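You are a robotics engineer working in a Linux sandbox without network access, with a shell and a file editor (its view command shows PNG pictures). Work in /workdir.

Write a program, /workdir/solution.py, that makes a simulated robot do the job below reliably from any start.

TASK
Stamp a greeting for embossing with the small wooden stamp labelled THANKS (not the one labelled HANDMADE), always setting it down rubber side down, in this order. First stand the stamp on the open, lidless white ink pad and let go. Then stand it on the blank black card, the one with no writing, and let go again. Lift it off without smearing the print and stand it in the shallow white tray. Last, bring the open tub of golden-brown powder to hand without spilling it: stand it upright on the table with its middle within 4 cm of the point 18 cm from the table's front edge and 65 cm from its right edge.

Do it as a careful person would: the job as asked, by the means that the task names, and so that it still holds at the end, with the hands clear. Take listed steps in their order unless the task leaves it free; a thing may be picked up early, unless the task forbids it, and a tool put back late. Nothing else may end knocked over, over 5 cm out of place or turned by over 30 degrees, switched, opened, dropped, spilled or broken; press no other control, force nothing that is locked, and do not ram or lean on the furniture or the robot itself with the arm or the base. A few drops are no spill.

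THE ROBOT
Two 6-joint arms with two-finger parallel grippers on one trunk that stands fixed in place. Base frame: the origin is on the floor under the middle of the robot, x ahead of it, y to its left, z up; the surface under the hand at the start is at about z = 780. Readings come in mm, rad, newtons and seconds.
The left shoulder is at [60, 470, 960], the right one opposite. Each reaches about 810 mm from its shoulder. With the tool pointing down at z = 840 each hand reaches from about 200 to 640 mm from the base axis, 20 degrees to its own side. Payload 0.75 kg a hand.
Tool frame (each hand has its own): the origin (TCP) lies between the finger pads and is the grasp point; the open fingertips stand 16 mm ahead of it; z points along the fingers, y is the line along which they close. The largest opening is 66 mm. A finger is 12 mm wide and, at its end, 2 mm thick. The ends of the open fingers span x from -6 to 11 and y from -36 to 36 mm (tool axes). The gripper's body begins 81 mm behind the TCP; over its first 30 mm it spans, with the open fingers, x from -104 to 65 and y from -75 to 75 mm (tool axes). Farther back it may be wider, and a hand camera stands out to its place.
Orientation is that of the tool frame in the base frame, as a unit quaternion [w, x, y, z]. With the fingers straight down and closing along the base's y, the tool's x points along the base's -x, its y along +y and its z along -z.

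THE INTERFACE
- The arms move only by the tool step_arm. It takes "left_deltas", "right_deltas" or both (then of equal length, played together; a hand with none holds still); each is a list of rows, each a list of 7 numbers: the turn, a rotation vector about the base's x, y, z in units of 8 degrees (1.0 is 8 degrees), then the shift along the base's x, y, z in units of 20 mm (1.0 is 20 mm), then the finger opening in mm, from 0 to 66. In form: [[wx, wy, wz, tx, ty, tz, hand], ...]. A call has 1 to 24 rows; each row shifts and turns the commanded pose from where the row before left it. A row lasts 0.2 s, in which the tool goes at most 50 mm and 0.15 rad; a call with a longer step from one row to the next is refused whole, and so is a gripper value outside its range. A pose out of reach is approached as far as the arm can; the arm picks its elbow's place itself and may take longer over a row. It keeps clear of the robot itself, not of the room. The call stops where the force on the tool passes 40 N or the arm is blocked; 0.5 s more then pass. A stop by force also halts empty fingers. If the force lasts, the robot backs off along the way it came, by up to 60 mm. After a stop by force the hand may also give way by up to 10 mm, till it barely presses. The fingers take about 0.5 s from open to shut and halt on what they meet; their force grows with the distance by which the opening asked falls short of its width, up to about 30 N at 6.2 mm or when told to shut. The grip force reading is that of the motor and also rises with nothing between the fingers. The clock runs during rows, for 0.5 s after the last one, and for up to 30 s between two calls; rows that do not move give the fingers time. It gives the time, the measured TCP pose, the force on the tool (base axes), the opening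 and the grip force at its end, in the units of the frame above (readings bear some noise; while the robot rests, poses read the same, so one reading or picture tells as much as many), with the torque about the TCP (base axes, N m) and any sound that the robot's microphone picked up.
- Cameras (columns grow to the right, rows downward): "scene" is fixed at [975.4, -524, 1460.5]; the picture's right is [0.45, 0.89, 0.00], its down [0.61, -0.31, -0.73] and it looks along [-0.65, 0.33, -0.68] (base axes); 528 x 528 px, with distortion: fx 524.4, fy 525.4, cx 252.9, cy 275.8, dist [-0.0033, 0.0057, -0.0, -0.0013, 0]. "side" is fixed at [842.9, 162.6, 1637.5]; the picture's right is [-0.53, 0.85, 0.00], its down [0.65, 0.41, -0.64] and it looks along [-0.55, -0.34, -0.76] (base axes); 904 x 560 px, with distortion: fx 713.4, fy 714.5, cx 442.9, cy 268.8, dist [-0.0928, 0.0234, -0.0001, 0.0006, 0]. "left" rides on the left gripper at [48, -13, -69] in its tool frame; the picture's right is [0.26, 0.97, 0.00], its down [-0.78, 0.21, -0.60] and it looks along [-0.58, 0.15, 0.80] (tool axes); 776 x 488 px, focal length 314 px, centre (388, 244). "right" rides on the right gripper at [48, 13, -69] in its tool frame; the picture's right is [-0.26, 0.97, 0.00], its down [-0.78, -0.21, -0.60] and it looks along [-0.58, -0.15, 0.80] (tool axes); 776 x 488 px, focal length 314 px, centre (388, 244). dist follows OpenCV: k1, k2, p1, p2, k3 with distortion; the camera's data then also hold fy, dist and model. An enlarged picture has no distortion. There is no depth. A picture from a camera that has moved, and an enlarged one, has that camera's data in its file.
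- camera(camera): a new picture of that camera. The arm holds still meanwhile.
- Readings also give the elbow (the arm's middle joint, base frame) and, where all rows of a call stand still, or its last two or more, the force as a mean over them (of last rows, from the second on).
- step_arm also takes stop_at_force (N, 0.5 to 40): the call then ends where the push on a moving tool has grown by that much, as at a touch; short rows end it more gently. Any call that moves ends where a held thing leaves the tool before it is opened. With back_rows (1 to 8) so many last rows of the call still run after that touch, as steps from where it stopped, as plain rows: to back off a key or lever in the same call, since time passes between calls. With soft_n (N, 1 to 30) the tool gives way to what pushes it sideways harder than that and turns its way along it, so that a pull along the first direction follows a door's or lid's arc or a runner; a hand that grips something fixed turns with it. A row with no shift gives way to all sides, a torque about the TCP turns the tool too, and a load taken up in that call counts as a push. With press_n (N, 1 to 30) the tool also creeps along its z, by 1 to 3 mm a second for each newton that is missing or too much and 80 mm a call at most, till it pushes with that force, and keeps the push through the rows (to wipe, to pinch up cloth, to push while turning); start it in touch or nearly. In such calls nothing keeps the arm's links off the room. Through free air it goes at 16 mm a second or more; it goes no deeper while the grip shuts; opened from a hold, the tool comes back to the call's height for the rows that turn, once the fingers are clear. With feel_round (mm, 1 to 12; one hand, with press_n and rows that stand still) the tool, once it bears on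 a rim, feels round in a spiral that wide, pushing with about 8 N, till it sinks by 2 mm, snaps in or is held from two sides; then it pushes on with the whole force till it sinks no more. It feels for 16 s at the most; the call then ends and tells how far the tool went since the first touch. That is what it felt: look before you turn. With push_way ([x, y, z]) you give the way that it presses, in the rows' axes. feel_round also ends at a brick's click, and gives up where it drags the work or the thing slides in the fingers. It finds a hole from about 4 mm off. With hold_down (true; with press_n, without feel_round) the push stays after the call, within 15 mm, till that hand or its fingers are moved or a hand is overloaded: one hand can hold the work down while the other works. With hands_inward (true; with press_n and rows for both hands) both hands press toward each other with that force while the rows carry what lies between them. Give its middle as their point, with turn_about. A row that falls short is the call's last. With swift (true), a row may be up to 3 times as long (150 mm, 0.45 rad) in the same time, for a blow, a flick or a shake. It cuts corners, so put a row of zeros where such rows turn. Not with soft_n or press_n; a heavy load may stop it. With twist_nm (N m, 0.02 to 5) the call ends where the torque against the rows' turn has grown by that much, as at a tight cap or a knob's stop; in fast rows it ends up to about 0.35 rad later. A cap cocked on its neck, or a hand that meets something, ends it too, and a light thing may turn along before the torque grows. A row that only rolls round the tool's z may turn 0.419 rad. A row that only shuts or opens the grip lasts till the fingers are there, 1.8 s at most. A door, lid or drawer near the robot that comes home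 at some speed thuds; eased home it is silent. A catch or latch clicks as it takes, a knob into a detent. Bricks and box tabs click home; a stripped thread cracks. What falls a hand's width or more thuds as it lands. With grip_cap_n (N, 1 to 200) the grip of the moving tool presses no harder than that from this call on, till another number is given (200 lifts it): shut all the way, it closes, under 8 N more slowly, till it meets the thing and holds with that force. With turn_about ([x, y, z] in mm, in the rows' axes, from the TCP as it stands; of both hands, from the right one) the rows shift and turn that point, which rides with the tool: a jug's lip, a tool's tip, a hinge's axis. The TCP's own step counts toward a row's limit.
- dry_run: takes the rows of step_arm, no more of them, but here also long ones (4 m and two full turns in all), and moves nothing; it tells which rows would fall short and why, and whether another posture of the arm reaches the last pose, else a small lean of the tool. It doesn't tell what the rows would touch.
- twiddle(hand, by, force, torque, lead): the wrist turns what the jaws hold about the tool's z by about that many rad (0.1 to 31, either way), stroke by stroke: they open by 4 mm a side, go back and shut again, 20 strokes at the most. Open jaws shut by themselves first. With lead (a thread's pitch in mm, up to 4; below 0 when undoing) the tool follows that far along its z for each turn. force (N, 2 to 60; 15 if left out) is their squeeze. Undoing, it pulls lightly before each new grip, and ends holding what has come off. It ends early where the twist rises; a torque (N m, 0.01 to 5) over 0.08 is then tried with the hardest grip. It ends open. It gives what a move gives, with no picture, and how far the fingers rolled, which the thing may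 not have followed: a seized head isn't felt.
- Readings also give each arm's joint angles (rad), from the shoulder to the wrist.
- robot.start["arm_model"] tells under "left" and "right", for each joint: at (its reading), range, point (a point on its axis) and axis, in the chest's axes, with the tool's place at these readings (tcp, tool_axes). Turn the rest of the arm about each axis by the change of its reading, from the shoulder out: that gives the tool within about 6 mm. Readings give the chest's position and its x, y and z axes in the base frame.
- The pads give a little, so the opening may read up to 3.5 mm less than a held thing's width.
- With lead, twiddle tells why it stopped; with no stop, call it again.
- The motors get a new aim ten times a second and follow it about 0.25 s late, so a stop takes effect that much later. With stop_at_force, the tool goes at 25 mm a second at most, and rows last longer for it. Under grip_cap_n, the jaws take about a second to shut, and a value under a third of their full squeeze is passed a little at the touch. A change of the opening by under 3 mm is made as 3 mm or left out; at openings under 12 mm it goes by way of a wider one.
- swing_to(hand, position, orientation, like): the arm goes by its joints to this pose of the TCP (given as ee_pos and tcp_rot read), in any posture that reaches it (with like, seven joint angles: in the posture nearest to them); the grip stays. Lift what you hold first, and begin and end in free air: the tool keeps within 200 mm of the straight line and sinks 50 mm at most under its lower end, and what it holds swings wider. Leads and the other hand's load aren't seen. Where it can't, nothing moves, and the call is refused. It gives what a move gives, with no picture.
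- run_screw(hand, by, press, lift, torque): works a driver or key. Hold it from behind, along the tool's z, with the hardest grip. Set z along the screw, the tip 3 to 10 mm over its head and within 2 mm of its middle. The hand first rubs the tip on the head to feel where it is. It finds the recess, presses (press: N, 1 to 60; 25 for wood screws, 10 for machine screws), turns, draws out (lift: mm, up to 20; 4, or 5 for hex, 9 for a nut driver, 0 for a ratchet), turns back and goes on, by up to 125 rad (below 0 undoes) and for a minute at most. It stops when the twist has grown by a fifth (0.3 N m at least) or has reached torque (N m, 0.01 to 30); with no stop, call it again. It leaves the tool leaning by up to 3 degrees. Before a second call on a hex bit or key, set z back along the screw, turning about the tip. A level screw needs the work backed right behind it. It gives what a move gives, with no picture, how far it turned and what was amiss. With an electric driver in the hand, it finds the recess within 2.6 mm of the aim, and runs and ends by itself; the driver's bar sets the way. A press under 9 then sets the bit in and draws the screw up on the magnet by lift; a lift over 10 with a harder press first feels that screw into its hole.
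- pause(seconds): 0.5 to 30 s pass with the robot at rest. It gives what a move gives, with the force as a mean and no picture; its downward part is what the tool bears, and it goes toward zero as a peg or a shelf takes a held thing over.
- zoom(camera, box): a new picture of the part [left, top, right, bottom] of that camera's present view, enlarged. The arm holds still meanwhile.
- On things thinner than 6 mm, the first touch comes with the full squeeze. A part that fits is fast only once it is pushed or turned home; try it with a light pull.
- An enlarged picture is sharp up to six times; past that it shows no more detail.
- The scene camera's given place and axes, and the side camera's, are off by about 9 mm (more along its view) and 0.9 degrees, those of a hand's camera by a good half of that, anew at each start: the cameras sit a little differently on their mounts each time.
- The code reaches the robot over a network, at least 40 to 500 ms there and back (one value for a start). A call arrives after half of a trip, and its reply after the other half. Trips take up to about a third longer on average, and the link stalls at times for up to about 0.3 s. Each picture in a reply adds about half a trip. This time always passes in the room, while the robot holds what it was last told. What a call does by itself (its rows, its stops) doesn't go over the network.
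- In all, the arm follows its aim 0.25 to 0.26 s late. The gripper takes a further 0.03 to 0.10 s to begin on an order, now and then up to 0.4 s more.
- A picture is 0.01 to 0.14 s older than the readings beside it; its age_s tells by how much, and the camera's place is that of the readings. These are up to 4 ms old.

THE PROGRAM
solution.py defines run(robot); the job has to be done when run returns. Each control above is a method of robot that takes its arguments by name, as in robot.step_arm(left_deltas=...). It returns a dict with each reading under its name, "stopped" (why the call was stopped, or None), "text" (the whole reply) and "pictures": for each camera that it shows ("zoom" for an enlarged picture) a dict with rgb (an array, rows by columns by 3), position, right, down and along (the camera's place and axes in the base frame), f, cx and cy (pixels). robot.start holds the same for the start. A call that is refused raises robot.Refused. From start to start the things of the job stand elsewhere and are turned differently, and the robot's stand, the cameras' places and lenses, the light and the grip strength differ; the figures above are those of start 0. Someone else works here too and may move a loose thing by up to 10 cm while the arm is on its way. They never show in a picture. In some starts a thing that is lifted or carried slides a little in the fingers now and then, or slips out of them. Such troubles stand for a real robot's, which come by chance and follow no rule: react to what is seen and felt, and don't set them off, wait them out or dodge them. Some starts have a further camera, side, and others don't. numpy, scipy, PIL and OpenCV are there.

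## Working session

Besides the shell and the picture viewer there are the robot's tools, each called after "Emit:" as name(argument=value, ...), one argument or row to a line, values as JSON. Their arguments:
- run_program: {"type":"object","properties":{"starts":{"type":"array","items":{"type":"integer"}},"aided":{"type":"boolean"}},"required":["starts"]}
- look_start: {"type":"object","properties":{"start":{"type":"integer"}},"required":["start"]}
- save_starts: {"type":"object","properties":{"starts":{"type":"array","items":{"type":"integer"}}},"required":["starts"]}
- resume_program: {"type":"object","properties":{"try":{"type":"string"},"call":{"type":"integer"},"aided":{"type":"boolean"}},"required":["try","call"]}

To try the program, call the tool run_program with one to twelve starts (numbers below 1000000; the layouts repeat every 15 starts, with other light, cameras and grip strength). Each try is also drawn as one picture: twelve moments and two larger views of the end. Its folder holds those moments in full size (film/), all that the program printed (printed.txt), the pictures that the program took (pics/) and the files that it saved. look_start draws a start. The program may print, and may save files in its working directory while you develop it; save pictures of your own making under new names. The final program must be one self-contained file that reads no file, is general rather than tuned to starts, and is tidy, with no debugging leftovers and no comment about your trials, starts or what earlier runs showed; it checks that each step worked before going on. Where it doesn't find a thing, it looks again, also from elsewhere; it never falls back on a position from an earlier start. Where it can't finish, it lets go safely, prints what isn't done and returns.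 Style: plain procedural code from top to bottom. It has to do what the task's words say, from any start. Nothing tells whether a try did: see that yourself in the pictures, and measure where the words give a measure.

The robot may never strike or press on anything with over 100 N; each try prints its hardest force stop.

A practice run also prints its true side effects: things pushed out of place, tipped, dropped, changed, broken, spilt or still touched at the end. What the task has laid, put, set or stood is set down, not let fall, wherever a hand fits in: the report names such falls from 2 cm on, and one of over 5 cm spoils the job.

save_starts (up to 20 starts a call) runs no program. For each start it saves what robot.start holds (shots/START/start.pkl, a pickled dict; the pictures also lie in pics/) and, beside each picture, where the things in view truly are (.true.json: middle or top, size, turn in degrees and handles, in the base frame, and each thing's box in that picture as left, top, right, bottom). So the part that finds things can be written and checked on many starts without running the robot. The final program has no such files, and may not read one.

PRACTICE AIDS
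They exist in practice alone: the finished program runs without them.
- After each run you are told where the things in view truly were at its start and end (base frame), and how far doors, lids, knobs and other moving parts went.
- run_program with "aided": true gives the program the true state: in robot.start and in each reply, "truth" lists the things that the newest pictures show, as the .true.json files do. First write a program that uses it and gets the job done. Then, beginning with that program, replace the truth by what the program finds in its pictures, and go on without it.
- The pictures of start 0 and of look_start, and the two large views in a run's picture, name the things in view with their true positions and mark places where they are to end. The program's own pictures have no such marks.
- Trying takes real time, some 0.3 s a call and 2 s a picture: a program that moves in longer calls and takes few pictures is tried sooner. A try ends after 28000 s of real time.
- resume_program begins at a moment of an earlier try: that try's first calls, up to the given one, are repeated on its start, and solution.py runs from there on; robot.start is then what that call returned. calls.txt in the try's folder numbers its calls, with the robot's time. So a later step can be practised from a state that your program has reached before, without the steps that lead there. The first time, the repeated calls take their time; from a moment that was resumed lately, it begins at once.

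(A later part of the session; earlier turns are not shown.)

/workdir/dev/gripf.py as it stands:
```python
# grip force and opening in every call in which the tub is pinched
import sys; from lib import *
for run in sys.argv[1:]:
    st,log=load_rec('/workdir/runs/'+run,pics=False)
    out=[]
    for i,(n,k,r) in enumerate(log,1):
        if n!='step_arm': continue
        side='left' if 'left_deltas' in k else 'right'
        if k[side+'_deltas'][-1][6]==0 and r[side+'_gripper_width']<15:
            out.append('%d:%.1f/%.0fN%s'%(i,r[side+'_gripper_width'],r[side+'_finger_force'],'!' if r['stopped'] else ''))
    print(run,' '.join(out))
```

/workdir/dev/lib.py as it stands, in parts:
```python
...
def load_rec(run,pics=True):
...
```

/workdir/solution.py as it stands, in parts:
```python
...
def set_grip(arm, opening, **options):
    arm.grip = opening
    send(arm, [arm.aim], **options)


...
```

```bash
cd /workdir/dev; cat > gripf2.py <<'EOF'
# opening asked / width / force around every closing
import sys; from lib import *
for run in sys.argv[1:]:
    st,log=load_rec('/workdir/runs/'+run,pics=False)
    seq=[]
    for i,(n,k,r) in enumerate(log,1):
        if n!='step_arm': continue
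        side='left' if 'left_deltas' in k else 'right'
        seq.append((i,side,k[side+'_deltas'][-1][6],k.get('grip_cap_n'),r[side+'_gripper_width'],r[side+'_finger_force'],r['time'],bool(r['stopped'])))
    print(run)
    for a in range(1,len(seq)):
        if seq[a][2]==0 and seq[a-1][2]!=0 and seq[a][1]==seq[a-1][1]:
            b=a-2 if seq[a-1][2]==7 else a
            print('   ',seq[a][1][0],' '.join('%d[g%.0f%s %.1fs]%.1f/%.0fN%s'%(s[0],s[2],' cap%d'%s[3] if s[3] else '',s[6]-p[6],s[4],s[5],'!'*s[7]) for p,s in zip(seq[b-1:b+6],seq[b:b+7])))
EOF
python3 gripf2.py 024_start3{0,1,2,3,4,5,6,7} 013_start11 013_start12
```

```text
024_start30
    r 63[g0 cap2 3.3s]27.7/3N 64[g0 1.7s]27.7/3N 65[g0 cap200 1.2s]26.8/26N 67[g0 2.6s]26.8/26N 68[g0 2.4s]26.8/26N 69[g0 2.4s]26.8/26N 71[g0 2.9s]26.8/26N
    r 107[g0 cap2 3.3s]27.7/3N 108[g0 1.7s]27.7/3N 109[g0 cap200 1.2s]26.8/26N 111[g0 2.4s]26.8/26N 112[g0 2.3s]26.8/26N 113[g0 2.4s]26.8/26N 115[g0 2.9s]26.8/26N
    r 156[g0 cap2 3.3s]27.7/4N 157[g0 2.0s]27.7/3N 158[g0 cap200 1.7s]26.8/26N 160[g0 2.7s]26.8/26N 161[g0 3.1s]26.8/26N 162[g0 3.4s]26.8/26N 163[g0 3.4s]26.8/26N
    r 188[g13 1.4s]13.0/0N 189[g7 1.4s]8.6/8N 190[g0 6.0s]8.6/7N 192[g0 2.5s]8.6/7N 193[g0 1.5s]8.6/8N 195[g0 3.7s]8.8/7N 196[g0 2.9s]8.8/8N
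024_start31
    r 62[g0 cap2 3.0s]27.7/4N 63[g0 1.5s]27.7/4N 64[g0 cap200 0.9s]26.8/30N 66[g0 2.3s]26.8/30N 67[g0 1.3s]26.8/30N 68[g0 2.8s]26.8/30N 69[g0 2.7s]26.8/30N
    r 104[g0 cap2 3.0s]27.7/4N 105[g0 1.5s]27.7/4N 106[g0 cap200 1.5s]26.8/30N 108[g0 1.7s]26.8/31N 109[g0 1.9s]26.8/30N 110[g0 2.0s]26.8/30N 112[g0 2.3s]26.8/30N
    l 157[g0 cap2 3.1s]27.7/4N 158[g0 1.4s]27.7/4N 159[g0 cap200 1.0s]26.8/30N 161[g0 1.8s]26.8/30N 162[g0 1.3s]26.8/30N 163[g0 2.0s]26.8/30N 164[g0 1.9s]26.8/30N
    r 192[g13 1.1s]13.0/0N 193[g7 1.3s]8.1/22N 194[g0 0.9s]8.1/22N 196[g0 2.5s]0.0/26N! 199[g0 1.5s]0.0/26N 200[g8 1.4s]7.9/0N 201[g28 1.1s]27.9/0N
    r 212[g13 1.1s]13.0/0N 213[g7 1.6s]8.1/25N 214[g0 0.9s]8.1/24N 216[g0 1.8s]8.1/24N 218[g0 2.8s]8.1/25N 219[g0 2.5s]8.1/24N 220[g0 2.5s]8.1/25N
024_start32
    r 63[g0 cap2 2.9s]27.7/4N 64[g0 1.4s]27.7/4N 65[g0 cap200 1.3s]26.9/29N 67[g0 1.9s]26.9/28N 68[g0 1.8s]26.9/28N 69[g0 1.9s]26.9/29N 71[g0 1.9s]26.9/29N
    r 109[g0 cap2 2.9s]27.7/4N 110[g0 1.4s]27.7/4N 111[g0 cap200 1.4s]26.9/29N 113[g0 1.5s]26.9/28N 114[g0 1.8s]26.9/28N 115[g0 1.9s]26.9/29N 116[g0 1.8s]26.9/28N
    l 166[g0 cap2 2.9s]27.7/4N 167[g0 1.4s]27.7/3N 168[g0 1.5s]27.7/4N 169[g0 cap200 1.4s]26.9/28N 171[g0 1.6s]26.9/28N 172[g0 1.3s]26.9/28N 173[g0 2.4s]26.9/28N
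    r 206[g13 1.0s]13.0/0N 207[g7 0.8s]8.2/21N 208[g0 0.8s]8.2/20N 210[g0 1.6s]8.2/21N 211[g0 1.5s]8.2/21N 213[g0 2.8s]2.8/4N 214[g0 2.6s]2.8/4N
024_start33
    r 61[g0 cap2 3.4s]27.7/3N 62[g0 1.8s]27.7/2N 63[g0 cap200 1.2s]27.0/20N 65[g0 2.5s]27.0/20N 66[g0 2.8s]27.0/20N 67[g0 2.8s]27.0/20N 68[g0 2.8s]27.0/20N
    r 96[g0 cap2 3.3s]27.7/3N 97[g0 1.9s]27.7/2N 98[g0 cap200 1.6s]27.0/20N 100[g0 2.5s]27.0/20N 101[g0 2.2s]27.0/20N 102[g0 2.3s]27.0/21N 104[g0 3.0s]27.0/20N
    l 148[g0 cap2 3.3s]27.7/3N 149[g0 1.8s]27.7/2N 150[g0 cap200 1.7s]27.0/20N 152[g0 2.8s]27.0/20N 153[g0 1.6s]27.0/21N 154[g0 3.1s]27.0/20N 155[g0 3.0s]27.0/20N
    r 184[g13 1.4s]12.9/0N 185[g7 1.5s]8.7/6N 186[g0 5.9s]8.7/6N 188[g0 2.5s]8.7/6N 189[g0 1.9s]8.7/6N 191[g0 3.7s]8.7/6N 192[g0 3.0s]8.7/6N
024_start34
    r 60[g0 cap2 2.9s]27.8/4N 61[g0 1.5s]27.8/4N 62[g0 cap200 0.9s]27.0/28N 64[g0 2.0s]27.0/29N 65[g0 1.3s]27.0/28N 66[g0 2.5s]27.0/28N 67[g0 2.5s]27.0/28N
    r 96[g0 cap2 3.0s]27.8/4N 97[g0 1.4s]27.8/4N 98[g0 cap200 1.4s]27.0/28N 100[g0 1.7s]27.0/28N 101[g0 2.7s]27.0/28N 102[g0 2.7s]27.0/28N 103[g0 2.6s]27.0/28N
    l 154[g0 cap2 3.0s]27.8/4N 155[g0 1.5s]27.8/3N 156[g0 cap200 0.9s]27.0/28N 158[g0 1.9s]27.0/29N 159[g0 1.3s]27.0/28N 160[g0 2.1s]27.0/28N 161[g0 2.1s]27.0/28N
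    r 188[g13 0.9s]12.8/0N 189[g7 0.9s]8.1/21N 190[g0 0.9s]8.1/21N 192[g0 1.7s]8.1/21N 193[g0 1.5s]8.1/21N 194[g0 1.3s]8.1/21N 195[g0 1.3s]8.1/21N
024_start35
    r 60[g0 cap2 2.9s]27.8/3N 61[g0 1.5s]27.8/3N 62[g0 cap200 1.4s]27.0/22N 64[g0 1.9s]27.0/21N 65[g0 1.3s]27.0/21N 66[g0 2.3s]27.0/21N 67[g0 2.1s]27.0/21N
    r 97[g0 cap2 3.0s]27.8/3N 98[g0 1.5s]27.8/3N 99[g0 cap200 1.3s]27.0/21N 101[g0 1.6s]27.0/22N 102[g0 2.5s]27.0/21N 103[g0 2.5s]27.0/21N 104[g0 2.4s]27.0/21N
    r 146[g0 cap2 3.0s]27.8/3N 147[g0 1.5s]27.8/3N 148[g0 cap200 1.3s]27.0/21N 150[g0 2.5s]0.0/18N! 151[g8 1.5s]8.0/0N 152[g50 2.0s]50.3/0N 153[g50 2.1s]50.3/0N
    r 184[g0 cap2 3.6s]27.8/3N 185[g0 1.4s]27.8/2N 186[g0 cap200 0.9s]27.0/21N 188[g0 1.9s]27.0/21N 189[g0 2.6s]27.0/21N 190[g0 2.5s]27.0/21N 191[g0 1.3s]27.0/22N
    r 215[g13 1.0s]13.0/0N 216[g7 1.1s]8.6/6N 217[g0 5.7s]8.6/6N 219[g0 1.7s]8.6/6N 220[g0 1.3s]8.6/6N 221[g0 1.3s]8.6/6N 223[g0 3.1s]8.7/6N
024_start36
    r 63[g0 cap2 2.9s]27.8/3N 64[g0 1.4s]27.8/3N 65[g0 cap200 0.8s]26.9/24N 67[g0 1.8s]26.9/24N 68[g0 1.8s]26.9/24N 69[g0 1.8s]26.9/24N 70[g0 1.7s]26.9/24N
    r 95[g0 cap2 2.9s]27.8/3N 96[g0 1.4s]27.8/3N 97[g0 cap200 1.3s]26.9/24N 99[g0 1.4s]26.9/24N 100[g0 2.4s]26.9/24N 101[g0 2.4s]26.9/24N 102[g0 2.3s]26.9/24N
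    l 144[g0 cap2 2.9s]27.8/3N 145[g0 1.3s]27.8/3N 146[g0 cap200 1.3s]26.9/24N 148[g0 1.7s]26.9/24N 149[g0 1.2s]26.9/24N 150[g0 2.0s]26.9/24N 151[g0 2.0s]26.9/24N
    r 179[g13 1.2s]13.0/0N 180[g7 1.1s]8.1/17N 181[g0 0.8s]8.1/17N 183[g0 1.5s]8.2/17N 184[g0 1.4s]8.2/18N 185[g0 1.2s]8.2/18N 187[g0 2.1s]0.0/20N!
    r 206[g13 1.0s]13.0/0N 207[g7 1.2s]8.2/18N 208[g0 0.8s]8.1/26N 210[g0 1.4s]8.1/26N 212[g0 2.9s]8.1/26N 213[g0 2.8s]8.1/26N 214[g0 2.8s]8.1/26N
024_start37
    r 63[g0 cap2 3.1s]27.6/3N 64[g0 1.6s]27.6/4N 65[g0 cap200 1.0s]26.9/27N 67[g0 2.3s]26.9/27N 68[g0 1.4s]26.9/27N 69[g0 2.2s]26.9/27N 70[g0 2.1s]26.9/26N
    r 112[g0 cap2 3.0s]27.6/3N 113[g0 1.6s]27.6/3N 114[g0 cap200 1.4s]26.9/27N 116[g0 1.9s]26.9/27N 117[g0 3.0s]26.9/27N 118[g0 3.0s]26.9/27N 119[g0 3.0s]26.9/27N
    r 159[g0 cap2 3.1s]27.8/3N 160[g0 1.6s]27.8/3N 161[g0 cap200 1.5s]26.9/26N 163[g0 2.0s]26.9/27N 164[g0 2.8s]26.9/26N 165[g0 2.7s]26.9/27N 166[g0 2.7s]26.9/27N
    r 195[g13 1.1s]12.9/0N 196[g7 1.0s]8.1/19N 197[g0 1.0s]8.3/19N 199[g0 1.9s]8.3/19N 200[g0 2.0s]0.0/23N! 203[g0 1.7s]0.0/23N 204[g8 1.5s]8.1/0N
    r 216[g13 1.2s]13.1/0N 217[g7 1.0s]8.3/21N 218[g0 0.9s]8.3/21N 220[g0 2.1s]8.3/20N 221[g0 1.3s]8.3/20N 223[g0 3.0s]8.3/20N 224[g0 2.6s]8.3/21N
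013_start11
    r 61[g0 2.0s]26.8/33N 63[g0 2.1s]26.8/33N 64[g0 2.5s]26.8/33N 65[g0 2.6s]26.8/33N 66[g0 2.5s]26.8/33N 68[g0 2.3s]26.8/33N 69[g0 1.7s]26.8/33N
    r 95[g0 2.0s]26.8/34N 97[g0 3.1s]26.8/33N 98[g0 2.8s]26.8/33N 99[g0 2.7s]26.8/33N 101[g0 1.9s]26.8/32N 102[g0 1.3s]26.8/33N 104[g0 1.4s]26.8/33N
    l 143[g0 2.0s]26.8/33N 145[g0 2.0s]26.8/33N 146[g0 1.3s]26.8/33N 147[g0 2.8s]26.8/33N 148[g0 2.8s]26.8/33N 149[g0 2.7s]26.8/33N 150[g0 2.7s]26.8/33N
    r 178[g13 1.2s]12.7/0N 179[g7 1.3s]8.3/12N 180[g0 5.7s]8.3/12N 182[g0 1.9s]8.3/12N 183[g0 1.6s]8.3/12N 184[g0 1.5s]8.3/12N 185[g0 1.3s]8.3/12N
    r 204[g13 1.1s]13.0/0N 205[g7 1.1s]8.6/8N 206[g0 5.8s]8.6/8N 208[g0 1.8s]8.6/9N 210[g0 3.6s]0.0/19N! 212[g0 1.3s]0.0/18N 213[g8 2.3s]8.1/0N
    r 226[g13 1.2s]13.0/0N 227[g7 0.9s]6.0/0N 228[g0 1.2s]1.8/33N 230[g0 1.8s]1.8/33N 232[g0 3.1s]1.8/33N 234[g0 1.9s]1.8/33N 235[g0 1.7s]1.8/33N
013_start12
    r 66[g0 1.9s]27.0/25N 68[g0 2.1s]27.0/23N 69[g0 2.8s]27.0/24N 70[g0 2.7s]27.0/24N 71[g0 2.8s]27.0/24N 73[g0 2.4s]27.0/24N 74[g0 1.3s]27.0/24N
    r 98[g0 2.0s]27.0/24N 100[g0 3.2s]27.0/24N 101[g0 2.8s]27.0/24N 102[g0 2.7s]27.0/24N 104[g0 2.2s]27.0/24N 106[g0 1.4s]27.0/24N 108[g0 1.5s]27.0/24N
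    l 140[g0 1.9s]27.0/24N 142[g0 2.1s]27.0/24N 143[g0 1.3s]27.0/24N 144[g0 2.0s]27.0/24N 145[g0 1.9s]27.0/24N 146[g0 2.0s]27.0/24N 147[g0 1.3s]27.0/25N
    r 174[g13 1.2s]12.9/0N 175[g7 1.5s]8.2/16N 176[g0 1.0s]8.2/16N 178[g0 1.9s]8.2/16N 179[g0 1.3s]8.2/16N 181[g0 3.2s]0.0/19N! 183[g0 1.3s]0.0/19N
    r 196[g13 1.1s]12.9/0N 197[g7 1.2s]8.6/7N 198[g0 5.8s]8.6/7N 200[g0 2.0s]8.7/7N 202[g0 3.1s]8.7/6N 203[g0 2.7s]8.7/6N 205[g0 2.0s]8.7/6N
```

```bash
cd /workdir; cat > dev/probe_grip.py <<'EOF'
def run(robot):
    last = [robot.start["time"]]
    def g(o, **k):
        r = robot.step_arm(right_deltas=[[0, 0, 0, 0, 0, 0, o]], **k)
        s = "g%s%s %.1fs %.1f/%.0fN" % (o, k.get("grip_cap_n", ""), r["time"] - last[0], r["right_gripper_width"], r["right_finger_force"])
        last[0] = r["time"]
        return s
    def tub():
        r = robot.camera(camera="right")
        last[0] = r["time"]
        return [(t["centre"], t["yaw"], t["tilt"]) for t in r["truth"] if "tub" in t["name"]]
    print(tub())
    for rep in range(3):
        print("capped:", g(0, grip_cap_n=2), "|", g(0, grip_cap_n=200), tub(), g(13))
        print("direct:", g(0), tub(), g(13))
        print("old   :", g(7), "|", g(0), tub(), "| cap", g(0, grip_cap_n=2), g(0, grip_cap_n=200), g(13))
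EOF
cp dev/probe_grip.py solution.py
```

```text
(no output)
```

Emit:
resume_program(
  try="028_start115",
  call=182,
  aided=true,
)

```text
start 115: the program crashed; ended at 263 s after 1 calls; force stops 0; side effects: none; picture: runs/031_start115/film.png
truly, at the start (base frame, mm): thanks wood stamp middle [282.0, -68.0, 793.0], turned -169.0 degrees; clear ink pad middle [405.0, -165.0, 787.0], turned 100.0 degrees; blank black card middle [350.0, -20.0, 780.0], its own corners [[315.0, 19.0, 780.0], [319.0, -63.0, 780.0], [385.0, -59.0, 780.0], [381.0, 23.0, 780.0]], 100% lying open; powder catch tray middle [344.0, 191.0, 791.0], turned -98.0 degrees; champagne powder tub middle [697.0, -225.0, 807.0], turned -141.0 degrees; table front strip top [325.0, -150.0, 780.0], turned -90.0 degrees; right clip middle [656.0, -258.0, 816.0], turned to 96.0 degrees (shut 0.0, open 95.0); thank you stamp middle [550.0, 119.0, 788.0], turned -90.0 degrees; dandelion seed stamp middle [568.0, 56.0, 788.0], turned -90.0 degrees; love stamp middle [568.0, 127.0, 788.0], turned -90.0 degrees; big dandelion stamp middle [579.0, 69.0, 788.0], turned -90.0 degrees; second dandelion stamp middle [580.0, 88.0, 788.0], turned -90.0 degrees; powder spoon middle [500.0, -535.0, 787.0], turned 82.0 degrees; clear stamp sheet middle [608.0, 117.0, 786.0], turned -66.0 degrees; puffball stamp middle [633.0, 82.0, 788.0], turned -90.0 degrees; left clip middle [737.0, -193.0, 822.0], turned to 62.0 degrees (shut 0.0, open 95.0)
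truly, at the end (base frame, mm): thanks wood stamp middle [345.0, 193.0, 797.0], turned 112.0 degrees; clear ink pad middle [405.0, -166.0, 787.0], turned 100.0 degrees; blank black card middle [350.0, -20.0, 780.0], its own corners [[315.0, 20.0, 780.0], [319.0, -62.0, 780.0], [385.0, -59.0, 780.0], [381.0, 23.0, 780.0]], 100% lying open; powder catch tray middle [344.0, 191.0, 791.0], turned -97.0 degrees; champagne powder tub middle [697.0, -225.0, 807.0], turned -141.0 degrees; table front strip top [325.0, -150.0, 780.0], turned -90.0 degrees; right clip middle [656.0, -258.0, 816.0], turned to 96.0 degrees (shut 0.0, open 95.0); left clip middle [737.0, -193.0, 822.0], turned to 62.0 degrees (shut 0.0, open 95.0); black birthday card middle [781.0, -130.0, 786.0], its own corners [[731.0, -112.0, 786.0], [774.0, -182.0, 786.0], [830.0, -148.0, 786.0], [787.0, -78.0, 786.0]], 100% lying open; flower mug sticker middle [692.0, 18.0, 788.0], turned -90.0 degrees; green dandelion panel middle [721.0, 31.0, 787.0], its own corners [[661.0, 65.0, 787.0], [667.0, -12.0, 787.0], [780.0, -3.0, 787.0], [775.0, 74.0, 787.0]], 100% lying open; floral paper panel middle [719.0, 33.0, 787.0], its own corners [[647.0, 74.0, 786.0], [659.0, -25.0, 786.0], [791.0, -9.0, 787.0], [779.0, 90.0, 787.0]], 100% lying open; big dandelion stamp middle [579.0, 69.0, 788.0], turned -90.0 degrees; puffball stamp middle [633.0, 82.0, 788.0], turned -90.0 degrees; tiny bud stamp middle [651.0, 85.0, 788.0], turned -90.0 degrees; white card layer middle [779.0, 69.0, 786.0], its own corners [[697.0, 102.0, 787.0], [726.0, -2.0, 786.0], [861.0, 35.0, 786.0], [832.0, 139.0, 786.0]], 100% lying open
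truly, parts that move: right clip turns from 0 (shut) to 95 (open) degrees: 96 at the start, 96 to 96 on the way, 96 at the end; left clip turns from 0 (shut) to 95 (open) degrees: 62 at the start, 62 to 62 on the way, 62 at the end; heat tool switch slides from 0 (shut) to 8 (open) mm: 0 at the start, 0 to 0 on the way, 0 at the end
Traceback (most recent call last):
  File "solution.py", line 12, in run
    print(tub())
          ~~~^^
  File "solution.py", line 10, in tub
    last[0] = r["time"]
              ~^^^^^^^^
KeyError: 'time'
```

```bash
cd /workdir; cp final_v1.py solution.py; cmp solution.py final_v1.py && echo restored; grep -n "13, 7, 0" -B24 -A4 src/e_act.py
```

```text
restored
418-            return True
419-    return False
420-
421-
422-def pinch_tub(room, move, look_twice):
423-    """Close the fingers on the tub's wall, aimed by its rim. True if they hold it."""
424-    arm = move.arm
425-    use(room.arms, arm)
426-    if not travel(arm, backed(compose(room.places["tub"], move.grasp), 60)):
427-        return False
428-    set_grip(arm, PINCH_OPENING)
429-    tub = fit_rim(snap(arm), room.places["tub"])
430-    if tub is None or gap(tub, room.places["tub"])[0] > 12:
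431-        return False
432-    room.places["tub"] = tub
433-    if not settle(arm, backed(compose(tub, move.grasp), 24), 3):
434-        return False
435-    closer = fit_rim(snap(arm), tub, tub[0][2] + np.arange(-1, 2))
436-    if closer is not None and gap(closer, tub)[0] < 5:
437-        room.places["tub"] = closer
438-    elif look_twice:
439-        return False
440-    if not settle(arm, compose(room.places["tub"], move.grasp)):
441-        return False
442:    for opening in (13, 7, 0):
443-        set_grip(arm, opening)
444-    dbg_truth('pinched %.1f' % arm.width, arm)  #D
445-    return grips(arm) and arm.width < 13
446-
```

```bash
cd /workdir; python3 - <<'EOF'
s=open('dev/probe_grip.py').read()
s=s.replace('''camera="right")
        last[0] = r["time"]
''','''camera="right")
''')
open('dev/probe_grip.py','w').write(s)
EOF
cp dev/probe_grip.py solution.py
```

```text
(no output)
```

Emit:
resume_program(
  try="028_start115",
  call=182,
  aided=true,
)

```text
start 115: the program crashed; ended at 263 s after 1 calls; force stops 0; side effects: none; picture: runs/032_start115/film.png
truly, at the start (base frame, mm): thanks wood stamp middle [282.0, -68.0, 793.0], turned -169.0 degrees; clear ink pad middle [405.0, -165.0, 787.0], turned 100.0 degrees; blank black card middle [350.0, -20.0, 780.0], its own corners [[315.0, 19.0, 780.0], [319.0, -63.0, 780.0], [385.0, -59.0, 780.0], [381.0, 23.0, 780.0]], 100% lying open; powder catch tray middle [344.0, 191.0, 791.0], turned -98.0 degrees; champagne powder tub middle [697.0, -225.0, 807.0], turned -141.0 degrees; table front strip top [325.0, -150.0, 780.0], turned -90.0 degrees; right clip middle [656.0, -258.0, 816.0], turned to 96.0 degrees (shut 0.0, open 95.0); thank you stamp middle [550.0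, 119.0, 788.0], turned -90.0 degrees; dandelion seed stamp middle [568.0, 56.0, 788.0], turned -90.0 degrees; love stamp middle [568.0, 127.0, 788.0], turned -90.0 degrees; big dandelion stamp middle [579.0, 69.0, 788.0], turned -90.0 degrees; second dandelion stamp middle [580.0, 88.0, 788.0], turned -90.0 degrees; powder spoon middle [500.0, -535.0, 787.0], turned 82.0 degrees; clear stamp sheet middle [608.0, 117.0, 786.0], turned -66.0 degrees; puffball stamp middle [633.0, 82.0, 788.0], turned -90.0 degrees; left clip middle [737.0, -193.0, 822.0], turned to 62.0 degrees (shut 0.0, open 95.0)
truly, at the end (base frame, mm): thanks wood stamp middle [345.0, 193.0, 797.0], turned 112.0 degrees; clear ink pad middle [405.0, -166.0, 787.0], turned 100.0 degrees; blank black card middle [350.0, -20.0, 780.0], its own corners [[315.0, 20.0, 780.0], [319.0, -62.0, 780.0], [385.0, -59.0, 780.0], [381.0, 23.0, 780.0]], 100% lying open; powder catch tray middle [344.0, 191.0, 791.0], turned -97.0 degrees; champagne powder tub middle [697.0, -225.0, 807.0], turned -141.0 degrees; table front strip top [325.0, -150.0, 780.0], turned -90.0 degrees; right clip middle [656.0, -258.0, 816.0], turned to 96.0 degrees (shut 0.0, open 95.0); left clip middle [737.0, -193.0, 822.0], turned to 62.0 degrees (shut 0.0, open 95.0); black birthday card middle [781.0, -130.0, 786.0], its own corners [[731.0, -112.0, 786.0], [774.0, -182.0, 786.0], [830.0, -148.0, 786.0], [787.0, -78.0, 786.0]], 100% lying open; flower mug sticker middle [692.0, 18.0, 788.0], turned -90.0 degrees; green dandelion panel middle [721.0, 31.0, 787.0], its own corners [[661.0, 65.0, 787.0], [667.0, -12.0, 787.0], [780.0, -3.0, 787.0], [775.0, 74.0, 787.0]], 100% lying open; floral paper panel middle [719.0, 33.0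, 787.0], its own corners [[647.0, 74.0, 786.0], [659.0, -25.0, 786.0], [791.0, -9.0, 787.0], [779.0, 90.0, 787.0]], 100% lying open; big dandelion stamp middle [579.0, 69.0, 788.0], turned -90.0 degrees; puffball stamp middle [633.0, 82.0, 788.0], turned -90.0 degrees; tiny bud stamp middle [651.0, 85.0, 788.0], turned -90.0 degrees; white card layer middle [779.0, 69.0, 786.0], its own corners [[697.0, 102.0, 787.0], [726.0, -2.0, 786.0], [861.0, 35.0, 786.0], [832.0, 139.0, 786.0]], 100% lying open
truly, parts that move: right clip turns from 0 (shut) to 95 (open) degrees: 96 at the start, 96 to 96 on the way, 96 at the end; left clip turns from 0 (shut) to 95 (open) degrees: 62 at the start, 62 to 62 on the way, 62 at the end; buttons tub left clip turns from 0 (shut) to 95 (open) degrees: -0 at the start, -0 to -0 on the way, -0 at the end
Traceback (most recent call last):
  File "solution.py", line 11, in run
    print(tub())
          ~~~^^
  File "solution.py", line 10, in tub
    return [(t["centre"], t["yaw"], t["tilt"]) for t in r["truth"] if "tub" in t["name"]]
                          ~^^^^^^^
KeyError: 'yaw'
```

```bash
cd /workdir; cp final_v1.py solution.py; cmp solution.py final_v1.py && echo restored
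```

```text
restored
```

```bash
cd /workdir; python3 - <<'EOF'
s=open('dev/probe_grip.py').read()
s=s.replace('if "tub" in t["name"]','if t["name"] == "champagne powder tub"').replace('t["yaw"], t["tilt"]','t.get("yaw"), t.get("tilt")')
open('dev/probe_grip.py','w').write(s)
EOF
cp dev/probe_grip.py solution.py; cat solution.py
```

```text
def run(robot):
    last = [robot.start["time"]]
    def g(o, **k):
        r = robot.step_arm(right_deltas=[[0, 0, 0, 0, 0, 0, o]], **k)
        s = "g%s%s %.1fs %.1f/%.0fN" % (o, k.get("grip_cap_n", ""), r["time"] - last[0], r["right_gripper_width"], r["right_finger_force"])
        last[0] = r["time"]
        return s
    def tub():
        r = robot.camera(camera="right")
        return [(t["centre"], t.get("yaw"), t.get("tilt")) for t in r["truth"] if t["name"] == "champagne powder tub"]
    print(tub())
    for rep in range(3):
        print("capped:", g(0, grip_cap_n=2), "|", g(0, grip_cap_n=200), tub(), g(13))
        print("direct:", g(0), tub(), g(13))
        print("old   :", g(7), "|", g(0), tub(), "| cap", g(0, grip_cap_n=2), g(0, grip_cap_n=200), g(13))
```

Emit:
resume_program(
  try="028_start115",
  call=182,
  aided=true,
)

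```text
start 115: the program ran to its end; ended at 314 s after 40 calls; force stops 0; side effects: none; picture: runs/033_start115/film.png
truly, at the start (base frame, mm): thanks wood stamp middle [282.0, -68.0, 793.0], turned -169.0 degrees; clear ink pad middle [405.0, -165.0, 787.0], turned 100.0 degrees; blank black card middle [350.0, -20.0, 780.0], its own corners [[315.0, 19.0, 780.0], [319.0, -63.0, 780.0], [385.0, -59.0, 780.0], [381.0, 23.0, 780.0]], 100% lying open; powder catch tray middle [344.0, 191.0, 791.0], turned -98.0 degrees; champagne powder tub middle [697.0, -225.0, 807.0], turned -141.0 degrees; table front strip top [325.0, -150.0, 780.0], turned -90.0 degrees; right clip middle [656.0, -258.0, 816.0], turned to 96.0 degrees (shut 0.0, open 95.0); thank you stamp middle [550.0, 119.0, 788.0], turned -90.0 degrees; dandelion seed stamp middle [568.0, 56.0, 788.0], turned -90.0 degrees; love stamp middle [568.0, 127.0, 788.0], turned -90.0 degrees; big dandelion stamp middle [579.0, 69.0, 788.0], turned -90.0 degrees; second dandelion stamp middle [580.0, 88.0, 788.0], turned -90.0 degrees; powder spoon middle [500.0, -535.0, 787.0], turned 82.0 degrees; clear stamp sheet middle [608.0, 117.0, 786.0], turned -66.0 degrees; puffball stamp middle [633.0, 82.0, 788.0], turned -90.0 degrees; left clip middle [737.0, -193.0, 822.0], turned to 62.0 degrees (shut 0.0, open 95.0)
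truly, at the end (base frame, mm): thanks wood stamp middle [345.0, 193.0, 797.0], turned 112.0 degrees; clear ink pad middle [405.0, -166.0, 787.0], turned 100.0 degrees; blank black card middle [350.0, -20.0, 780.0], its own corners [[315.0, 20.0, 780.0], [319.0, -62.0, 780.0], [385.0, -59.0, 780.0], [381.0, 23.0, 780.0]], 100% lying open; powder catch tray middle [344.0, 191.0, 791.0], turned -97.0 degrees; champagne powder tub middle [697.0, -222.0, 807.0], turned -141.0 degrees; table front strip top [325.0, -150.0, 780.0], turned -90.0 degrees; right clip middle [656.0, -255.0, 816.0], turned to 96.0 degrees (shut 0.0, open 95.0); left clip middle [736.0, -190.0, 822.0], turned to 62.0 degrees (shut 0.0, open 95.0); black birthday card middle [781.0, -130.0, 786.0], its own corners [[731.0, -112.0, 786.0], [774.0, -182.0, 786.0], [830.0, -148.0, 786.0], [787.0, -78.0, 786.0]], 100% lying open; flower mug sticker middle [692.0, 18.0, 788.0], turned -90.0 degrees; green dandelion panel middle [721.0, 31.0, 787.0], its own corners [[661.0, 65.0, 787.0], [667.0, -12.0, 787.0], [780.0, -3.0, 787.0], [775.0, 74.0, 787.0]], 100% lying open; floral paper panel middle [719.0, 33.0, 787.0], its own corners [[647.0, 74.0, 786.0], [659.0, -25.0, 786.0], [791.0, -9.0, 787.0], [779.0, 90.0, 787.0]], 100% lying open; big dandelion stamp middle [579.0, 69.0, 788.0], turned -90.0 degrees; puffball stamp middle [633.0, 82.0, 788.0], turned -90.0 degrees; tiny bud stamp middle [651.0, 85.0, 788.0], turned -90.0 degrees; white card layer middle [779.0, 69.0, 786.0], its own corners [[697.0, 102.0, 787.0], [726.0, -2.0, 786.0], [861.0, 35.0, 786.0], [832.0, 139.0, 786.0]], 100% lying open
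truly, parts that move: right clip turns from 0 (shut) to 95 (open) degrees: 96 at the start, 96 to 96 on the way, 96 at the end; left clip turns from 0 (shut) to 95 (open) degrees: 62 at the start, 62 to 62 on the way, 62 at the end; buttons tub left clip turns from 0 (shut) to 95 (open) degrees: -0 at the start, -0 to -0 on the way, -0 at the end
[([697.0, -225.0, 807.0], -141.0, 0)]
capped: g02 1.1s 9.0/2N | g0200 1.3s 8.1/20N [([697.0, -223.0, 807.0], -142.0, 0)] g13 2.2s 13.3/0N
direct: g0 0.9s 8.1/21N [([697.0, -223.0, 807.0], -141.0, 0)] g13 2.0s 13.3/0N
old   : g7 0.9s 8.7/5N | g0 5.6s 8.7/5N [([697.0, -223.0, 807.0], -141.0, 0)] | cap g02 1.4s 8.7/3N g0200 1.3s 8.1/21N g13 0.9s 13.3/0N
capped: g02 1.0s 8.4/14N | g0200 0.8s 8.4/14N [([698.0, -223.0, 807.0], -141.0, 0)] g13 2.1s 13.3/0N
direct: g0 1.0s 8.1/21N [([698.0, -223.0, 807.0], -141.0, 0)] g13 1.8s 13.3/0N
old   : g7 1.0s 8.7/4N | g0 5.5s 8.7/4N [([698.0, -223.0, 807.0], -141.0, 0)] | cap g02 1.4s 8.4/14N g0200 0.8s 8.4/14N g13 1.4s 13.3/0N
capped: g02 1.1s 8.4/13N | g0200 0.8s 8.4/13N [([698.0, -222.0, 807.0], -141.0, 0)] g13 0.9s 13.3/0N
direct: g0 0.9s 8.1/22N [([697.0, -222.0, 807.0], -141.0, 0)] g13 1.6s 13.3/0N
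old   : g7 0.9s 8.7/5N | g0 5.6s 8.7/5N [([698.0, -223.0, 807.0], -141.0, 0)] | cap g02 1.4s 8.7/3N g0200 1.4s 8.1/21N g13 2.1s 13.0/0N
```

```bash
cd /workdir; cp final_v1.py solution.py; cmp solution.py final_v1.py && echo restored
```

```text
restored
```

```bash
cd /workdir; cp -r src src_v6; python3 - <<'EOF'
p='src/e_act.py'; s=open(p).read()
old='''    for opening in (13, 7, 0):
        set_grip(arm, opening)
'''
new='''    set_grip(arm, 13)
    set_grip(arm, 0)
'''
assert s.count(old)==1
open(p,'w').write(s.replace(old,new))
EOF
python3 dev/final.py; diff final_v1.py solution.py; cp solution.py final_v2.py; dev/build.sh
```

```text
unused top-level: {'run'}
1361 lines; longest 120 ; over 120: 0 ; dbg 0
1271,1272c1271,1272
<     for opening in (13, 7, 0):
<         set_grip(arm, opening)
---
>     set_grip(arm, 13)
>     set_grip(arm, 0)
1426 solution.py
```

Emit:
run_program(
  starts=[115,33,35,32],
  aided=true,
)

```text
start 115: the program ran to its end; ended at 346 s after 252 calls; force stops 0; side effects: none; picture: runs/034_start115/film.png
truly, at the start (base frame, mm): thanks wood stamp middle [282.0, -68.0, 793.0], turned -169.0 degrees; clear ink pad middle [405.0, -165.0, 787.0], turned 100.0 degrees; blank black card middle [350.0, -20.0, 780.0], its own corners [[315.0, 19.0, 780.0], [319.0, -63.0, 780.0], [385.0, -59.0, 780.0], [381.0, 23.0, 780.0]], 100% lying open; powder catch tray middle [344.0, 191.0, 791.0], turned -98.0 degrees; champagne powder tub middle [697.0, -225.0, 807.0], turned -141.0 degrees; table front strip top [325.0, -150.0, 780.0], turned -90.0 degrees; right clip middle [656.0, -258.0, 816.0], turned to 96.0 degrees (shut 0.0, open 95.0); thank you stamp middle [550.0, 119.0, 788.0], turned -90.0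 degrees; dandelion seed stamp middle [568.0, 56.0, 788.0], turned -90.0 degrees; love stamp middle [568.0, 127.0, 788.0], turned -90.0 degrees; big dandelion stamp middle [579.0, 69.0, 788.0], turned -90.0 degrees; second dandelion stamp middle [580.0, 88.0, 788.0], turned -90.0 degrees; powder spoon middle [500.0, -535.0, 787.0], turned 82.0 degrees; clear stamp sheet middle [608.0, 117.0, 786.0], turned -66.0 degrees; puffball stamp middle [633.0, 82.0, 788.0], turned -90.0 degrees; left clip middle [737.0, -193.0, 822.0], turned to 62.0 degrees (shut 0.0, open 95.0)
truly, at the end (base frame, mm): thanks wood stamp middle [343.0, 192.0, 797.0], turned 112.0 degrees; clear ink pad middle [405.0, -165.0, 787.0], turned 100.0 degrees; blank black card middle [351.0, -18.0, 780.0], its own corners [[316.0, 22.0, 780.0], [320.0, -60.0, 780.0], [386.0, -58.0, 780.0], [382.0, 24.0, 780.0]], 100% lying open; powder catch tray middle [344.0, 192.0, 791.0], turned -97.0 degrees; champagne powder tub middle [363.0, -297.0, 801.0], turned -174.0 degrees; table front strip top [325.0, -150.0, 780.0], turned -90.0 degrees; right clip middle [311.0, -303.0, 810.0], turned to 96.0 degrees (shut 0.0, open 95.0); left clip middle [414.0, -292.0, 816.0], turned to 62.0 degrees (shut 0.0, open 95.0); powder spoon middle [500.0, -535.0, 787.0], turned 82.0 degrees; kraft gift tag middle [510.0, 465.0, 780.0], its own corners [[485.0, 491.0, 780.0], [490.0, 421.0, 780.0], [536.0, 425.0, 780.0], [531.0, 494.0, 780.0]], 100% lying open; blank cream card middle [515.0, 350.0, 780.0], its own corners [[485.0, 397.0, 780.0], [479.0, 307.0, 780.0], [545.0, 303.0, 780.0], [551.0, 392.0, 780.0]], 100% lying open; white gift tag middle [510.0, 575.0, 780.0], its own corners [[490.0, 605.0, 780.0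], [484.0, 535.0, 780.0], [529.0, 531.0, 780.0], [535.0, 601.0, 780.0]], 100% lying open; heat tool switch middle [575.0, -654.0, 835.0], slid to 0.0 (shut 0.0, open 8.0); heat tool middle [575.0, -651.0, 805.0], turned -82.0 degrees; coral ink lid middle [620.0, 350.0, 793.0], turned -94.0 degrees; fine brush middle [485.0, -710.0, 785.0], turned -88.0 degrees
truly, parts that move: right clip turns from 0 (shut) to 95 (open) degrees: 96 at the start, 96 to 96 on the way, 96 at the end; left clip turns from 0 (shut) to 95 (open) degrees: 62 at the start, 62 to 62 on the way, 62 at the end; heat tool switch slides from 0 (shut) to 8 (open) mm: 0 at the start, 0 to 0 on the way, 0 at the end; buttons tub left clip turns from 0 (shut) to 95 (open) degrees: -0 at the start, -0 to -0 on the way, -0 at the end
All steps are done.

start 33: the program ran to its end; ended at 720 s after 347 calls; force stops 0; side effects: none; picture: runs/034_start33/film.png
truly, at the start (base frame, mm): thanks wood stamp middle [433.0, -294.0, 793.0], turned -20.0 degrees; clear ink pad middle [371.0, -175.0, 787.0], turned -95.0 degrees; blank black card middle [450.0, -70.0, 780.0], its own corners [[415.0, -31.0, 780.0], [419.0, -113.0, 780.0], [485.0, -109.0, 780.0], [481.0, -27.0, 780.0]], 100% lying open; powder catch tray middle [386.0, 133.0, 791.0], turned -175.0 degrees; champagne powder tub middle [685.0, -322.0, 807.0], turned 163.0 degrees; table front strip top [425.0, -200.0, 780.0], turned -90.0 degrees; thank you stamp middle [650.0, 69.0, 788.0], turned -90.0 degrees; love stamp middle [668.0, 77.0, 788.0], turned -90.0 degrees; big dandelion stamp middle [679.0, 19.0, 788.0], turned -90.0 degrees; second dandelion stamp middle [680.0, 38.0, 788.0], turned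 -90.0 degrees; hello stamp middle [689.0, 91.0, 788.0], turned -90.0 degrees; clear stamp sheet middle [708.0, 67.0, 786.0], turned -66.0 degrees; small word stamp middle [715.0, 25.0, 788.0], turned -90.0 degrees; puffball stamp middle [733.0, 32.0, 788.0], turned -90.0 degrees; wish stamp middle [726.0, 101.0, 788.0], turned -90.0 degrees; right clip middle [635.0, -307.0, 816.0], turned to 96.0 degrees (shut 0.0, open 95.0)
truly, at the end (base frame, mm): thanks wood stamp middle [358.0, 131.0, 797.0], turned 66.0 degrees; clear ink pad middle [372.0, -175.0, 787.0], turned -94.0 degrees; blank black card middle [451.0, -70.0, 780.0], its own corners [[416.0, -31.0, 780.0], [420.0, -113.0, 780.0], [486.0, -110.0, 780.0], [482.0, -28.0, 780.0]], 100% lying open; powder catch tray middle [386.0, 133.0, 791.0], turned -175.0 degrees; champagne powder tub middle [465.0, -357.0, 801.0], turned 133.0 degrees; table front strip top [425.0, -200.0, 780.0], turned -90.0 degrees; left clip middle [500.0, -394.0, 816.0], turned to 62.0 degrees (shut 0.0, open 95.0); right clip middle [430.0, -318.0, 810.0], turned to 96.0 degrees (shut 0.0, open 95.0); kraft gift tag middle [610.0, 415.0, 780.0], its own corners [[585.0, 441.0, 780.0], [590.0, 371.0, 780.0], [636.0, 375.0, 780.0], [631.0, 444.0, 780.0]], 100% lying open; powder spoon middle [600.0, -585.0, 787.0], turned 82.0 degrees; white gift tag middle [610.0, 525.0, 780.0], its own corners [[590.0, 555.0, 780.0], [584.0, 485.0, 780.0], [629.0, 481.0, 780.0], [635.0, 551.0, 780.0]], 100% lying open; blank cream card middle [615.0, 300.0, 780.0], its own corners [[585.0, 347.0, 780.0], [579.0, 257.0, 780.0], [645.0, 253.0, 780.0], [651.0, 342.0, 780.0]], 100% lying open; handmade wood stamp middle [710.0, 500.0, 793.0],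 turned -98.0 degrees
truly, parts that move: right clip turns from 0 (shut) to 95 (open) degrees: 96 at the start, 96 to 96 on the way, 96 at the end; heat tool switch slides from 0 (shut) to 8 (open) mm: 0 at the start, 0 to 0 on the way, 0 at the end; left clip turns from 0 (shut) to 95 (open) degrees: 62 at the start, 62 to 62 on the way, 62 at the end
All steps are done.

start 35: the program ran to its end; ended at 322 s after 211 calls; force stops 0; side effects: none; picture: runs/034_start35/film.png
truly, at the start (base frame, mm): thanks wood stamp middle [494.0, -236.0, 793.0], turned -15.0 degrees; clear ink pad middle [289.0, -323.0, 787.0], turned 179.0 degrees; blank black card middle [400.0, -120.0, 780.0], its own corners [[365.0, -81.0, 780.0], [369.0, -163.0, 780.0], [435.0, -159.0, 780.0], [431.0, -77.0, 780.0]], 100% lying open; powder catch tray middle [314.0, 30.0, 791.0], turned -101.0 degrees; champagne powder tub middle [667.0, -381.0, 807.0], turned 71.0 degrees; table front strip top [375.0, -250.0, 780.0], turned -90.0 degrees; thank you stamp middle [600.0, 19.0, 788.0], turned -90.0 degrees; love stamp middle [618.0, 27.0, 788.0], turned -90.0 degrees; big dandelion stamp middle [629.0, -31.0, 788.0], turned -90.0 degrees; second dandelion stamp middle [630.0, -12.0, 788.0], turned -90.0 degrees; powder spoon middle [550.0, -635.0, 787.0], turned 82.0 degrees; clear stamp sheet middle [658.0, 17.0, 786.0], turned -66.0 degrees; wish stamp middle [676.0, 51.0, 788.0], turned -90.0 degrees; blank cream card middle [565.0, 250.0, 780.0], its own corners [[535.0, 297.0, 780.0], [529.0, 207.0, 780.0], [595.0, 203.0, 780.0], [601.0, 293.0, 780.0]], 100% lying open; sage ink lid middle [670.0, 135.0, 793.0], turned -85.0 degrees; left clip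 middle [651.0, -429.0, 822.0], turned to 62.0 degrees (shut 0.0, open 95.0)
truly, at the end (base frame, mm): thanks wood stamp middle [309.0, 4.0, 797.0], turned -12.0 degrees; clear ink pad middle [289.0, -322.0, 787.0], turned 179.0 degrees; blank black card middle [399.0, -120.0, 780.0], its own corners [[364.0, -81.0, 780.0], [369.0, -163.0, 780.0], [435.0, -159.0, 780.0], [430.0, -77.0, 780.0]], 100% lying open; powder catch tray middle [314.0, 30.0, 791.0], turned -101.0 degrees; champagne powder tub middle [426.0, -398.0, 801.0], turned 73.0 degrees; table front strip top [375.0, -250.0, 780.0], turned -90.0 degrees; left clip middle [411.0, -446.0, 816.0], turned to 62.0 degrees (shut 0.0, open 95.0); right clip middle [442.0, -348.0, 810.0], turned to 96.0 degrees (shut 0.0, open 95.0); white gift tag middle [560.0, 475.0, 780.0], its own corners [[540.0, 505.0, 780.0], [533.0, 435.0, 780.0], [579.0, 431.0, 780.0], [585.0, 501.0, 780.0]], 100% lying open; kraft gift tag middle [560.0, 365.0, 780.0], its own corners [[535.0, 391.0, 780.0], [540.0, 321.0, 780.0], [586.0, 325.0, 780.0], [581.0, 395.0, 780.0]], 100% lying open; powder spoon middle [550.0, -635.0, 787.0], turned 82.0 degrees; blank cream card middle [565.0, 250.0, 780.0], its own corners [[535.0, 297.0, 780.0], [529.0, 207.0, 780.0], [595.0, 203.0, 780.0], [601.0, 293.0, 780.0]], 100% lying open; handmade wood stamp middle [660.0, 450.0, 793.0], turned -98.0 degrees; heat tool switch middle [626.0, -754.0, 835.0], slid to 0.0 (shut 0.0, open 8.0); coral ink lid middle [670.0, 250.0, 793.0], turned -94.0 degrees
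truly, parts that move: left clip turns from 0 (shut) to 95 (open) degrees: 62 at the start, 62 to 62 on the way, 62 at the end; heat tool switch slides from 0 (shut) to 8 (open) mm: 0 at the start, 0 to 0 on the way, 0 at the end; right clip turns from 0 (shut) to 95 (open) degrees: 96 at the start, 96 to 96 on the way, 96 at the end
All steps are done.

start 32: the program ran to its end; ended at 371 s after 268 calls; force stops 0; side effects: none; picture: runs/034_start32/film.png
truly, at the start (base frame, mm): thanks wood stamp middle [408.0, -272.0, 793.0], turned -96.0 degrees; clear ink pad middle [285.0, -282.0, 787.0], turned -85.0 degrees; blank black card middle [400.0, -120.0, 780.0], its own corners [[365.0, -81.0, 780.0], [369.0, -163.0, 780.0], [435.0, -159.0, 780.0], [431.0, -77.0, 780.0]], 100% lying open; powder catch tray middle [329.0, 140.0, 791.0], turned 29.0 degrees; champagne powder tub middle [660.0, -341.0, 807.0], turned 36.0 degrees; table front strip top [375.0, -250.0, 780.0], turned -90.0 degrees; thank you stamp middle [600.0, 19.0, 788.0], turned -90.0 degrees; love stamp middle [618.0, 27.0, 788.0], turned -90.0 degrees; powder spoon middle [550.0, -635.0, 787.0], turned 82.0 degrees; left clip middle [619.0, -370.0, 822.0], turned to 62.0 degrees (shut 0.0, open 95.0); big dandelion stamp middle [629.0, -31.0, 788.0], turned -90.0 degrees; second dandelion stamp middle [630.0, -12.0, 788.0], turned -90.0 degrees; hello stamp middle [639.0, 41.0, 788.0], turned -90.0 degrees; clear stamp sheet middle [658.0, 17.0, 786.0], turned -66.0 degrees; blank cream card middle [565.0, 250.0, 780.0], its own corners [[535.0, 297.0, 780.0], [529.0, 207.0, 780.0], [595.0, 203.0, 780.0], [601.0, 293.0, 780.0]], 100% lying open; wish stamp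 middle [676.0, 51.0, 788.0], turned -90.0 degrees
truly, at the end (base frame, mm): thanks wood stamp middle [310.0, 115.0, 797.0], turned 30.0 degrees; clear ink pad middle [284.0, -282.0, 787.0], turned -85.0 degrees; blank black card middle [402.0, -123.0, 780.0], its own corners [[367.0, -83.0, 780.0], [370.0, -165.0, 780.0], [436.0, -163.0, 780.0], [433.0, -81.0, 780.0]], 100% lying open; powder catch tray middle [329.0, 141.0, 791.0], turned 29.0 degrees; champagne powder tub middle [418.0, -396.0, 801.0], turned 6.0 degrees; table front strip top [375.0, -250.0, 780.0], turned -90.0 degrees; left clip middle [368.0, -401.0, 816.0], turned to 62.0 degrees (shut 0.0, open 95.0); right clip middle [470.0, -390.0, 810.0], turned to 96.0 degrees (shut 0.0, open 95.0); white gift tag middle [560.0, 475.0, 780.0], its own corners [[540.0, 505.0, 780.0], [533.0, 435.0, 780.0], [579.0, 431.0, 780.0], [585.0, 501.0, 780.0]], 100% lying open; kraft gift tag middle [560.0, 365.0, 780.0], its own corners [[535.0, 391.0, 780.0], [540.0, 321.0, 780.0], [586.0, 325.0, 780.0], [581.0, 395.0, 780.0]], 100% lying open; powder spoon middle [550.0, -635.0, 787.0], turned 82.0 degrees; blank cream card middle [565.0, 250.0, 780.0], its own corners [[535.0, 297.0, 780.0], [529.0, 207.0, 780.0], [595.0, 203.0, 780.0], [601.0, 293.0, 780.0]], 100% lying open; handmade wood stamp middle [660.0, 450.0, 793.0], turned -98.0 degrees; coral ink lid middle [670.0, 250.0, 793.0], turned -94.0 degrees; heat tool switch middle [626.0, -754.0, 835.0], slid to 0.0 (shut 0.0, open 8.0); coral ink pad middle [670.0, 250.0, 787.0], turned -94.0 degrees
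truly, parts that move: left clip turns from 0 (shut) to 95 (open) degrees: 62 at the start, 62 to 62 on the way, 62 at the end; heat tool switch slides from 0 (shut) to 8 (open) mm: 0 at the start, 0 to 0 on the way, 0 at the end; right clip turns from 0 (shut) to 95 (open) degrees: 96 at the start, 96 to 96 on the way, 96 at the end
All steps are done.
```

```bash
cd /workdir; cp final_v2.py solution.py; cd dev; python3 gripf.py $(cd ../runs; ls -d 034_*)
```

```text
034_start115 204:8.4/21N 206:1.7/21N 207:1.7/21N 208:2.0/21N 209:2.0/21N 211:2.0/21N 212:1.7/21N 213:0.0/17N! 215:0.0/16N 229:7.8/21N 231:7.8/21N 233:7.8/21N 234:7.8/21N 236:7.8/21N 237:7.8/21N 238:7.8/21N 239:7.8/21N
034_start32 180:0.0/23N! 239:8.0/31N 241:8.0/31N 242:8.0/31N 243:8.0/30N 245:8.0/31N 246:8.0/30N 247:8.0/31N 249:8.0/31N 250:8.0/31N 251:8.0/31N 252:8.0/31N 253:8.0/31N 254:8.0/31N 255:8.0/31N
034_start33 62:0.0/18N! 320:8.2/22N 322:8.2/22N 324:8.2/22N 325:8.2/22N 326:8.2/22N 328:8.2/22N 329:8.2/22N 330:8.2/22N 331:8.2/22N 332:8.4/22N 333:8.4/22N 334:8.4/22N
034_start35 186:8.1/22N 188:8.1/23N 189:8.1/23N 191:8.1/24N 192:7.8/23N 193:7.8/23N 195:7.8/22N 196:7.7/23N 197:7.7/23N 198:7.7/23N 199:7.7/23N
```

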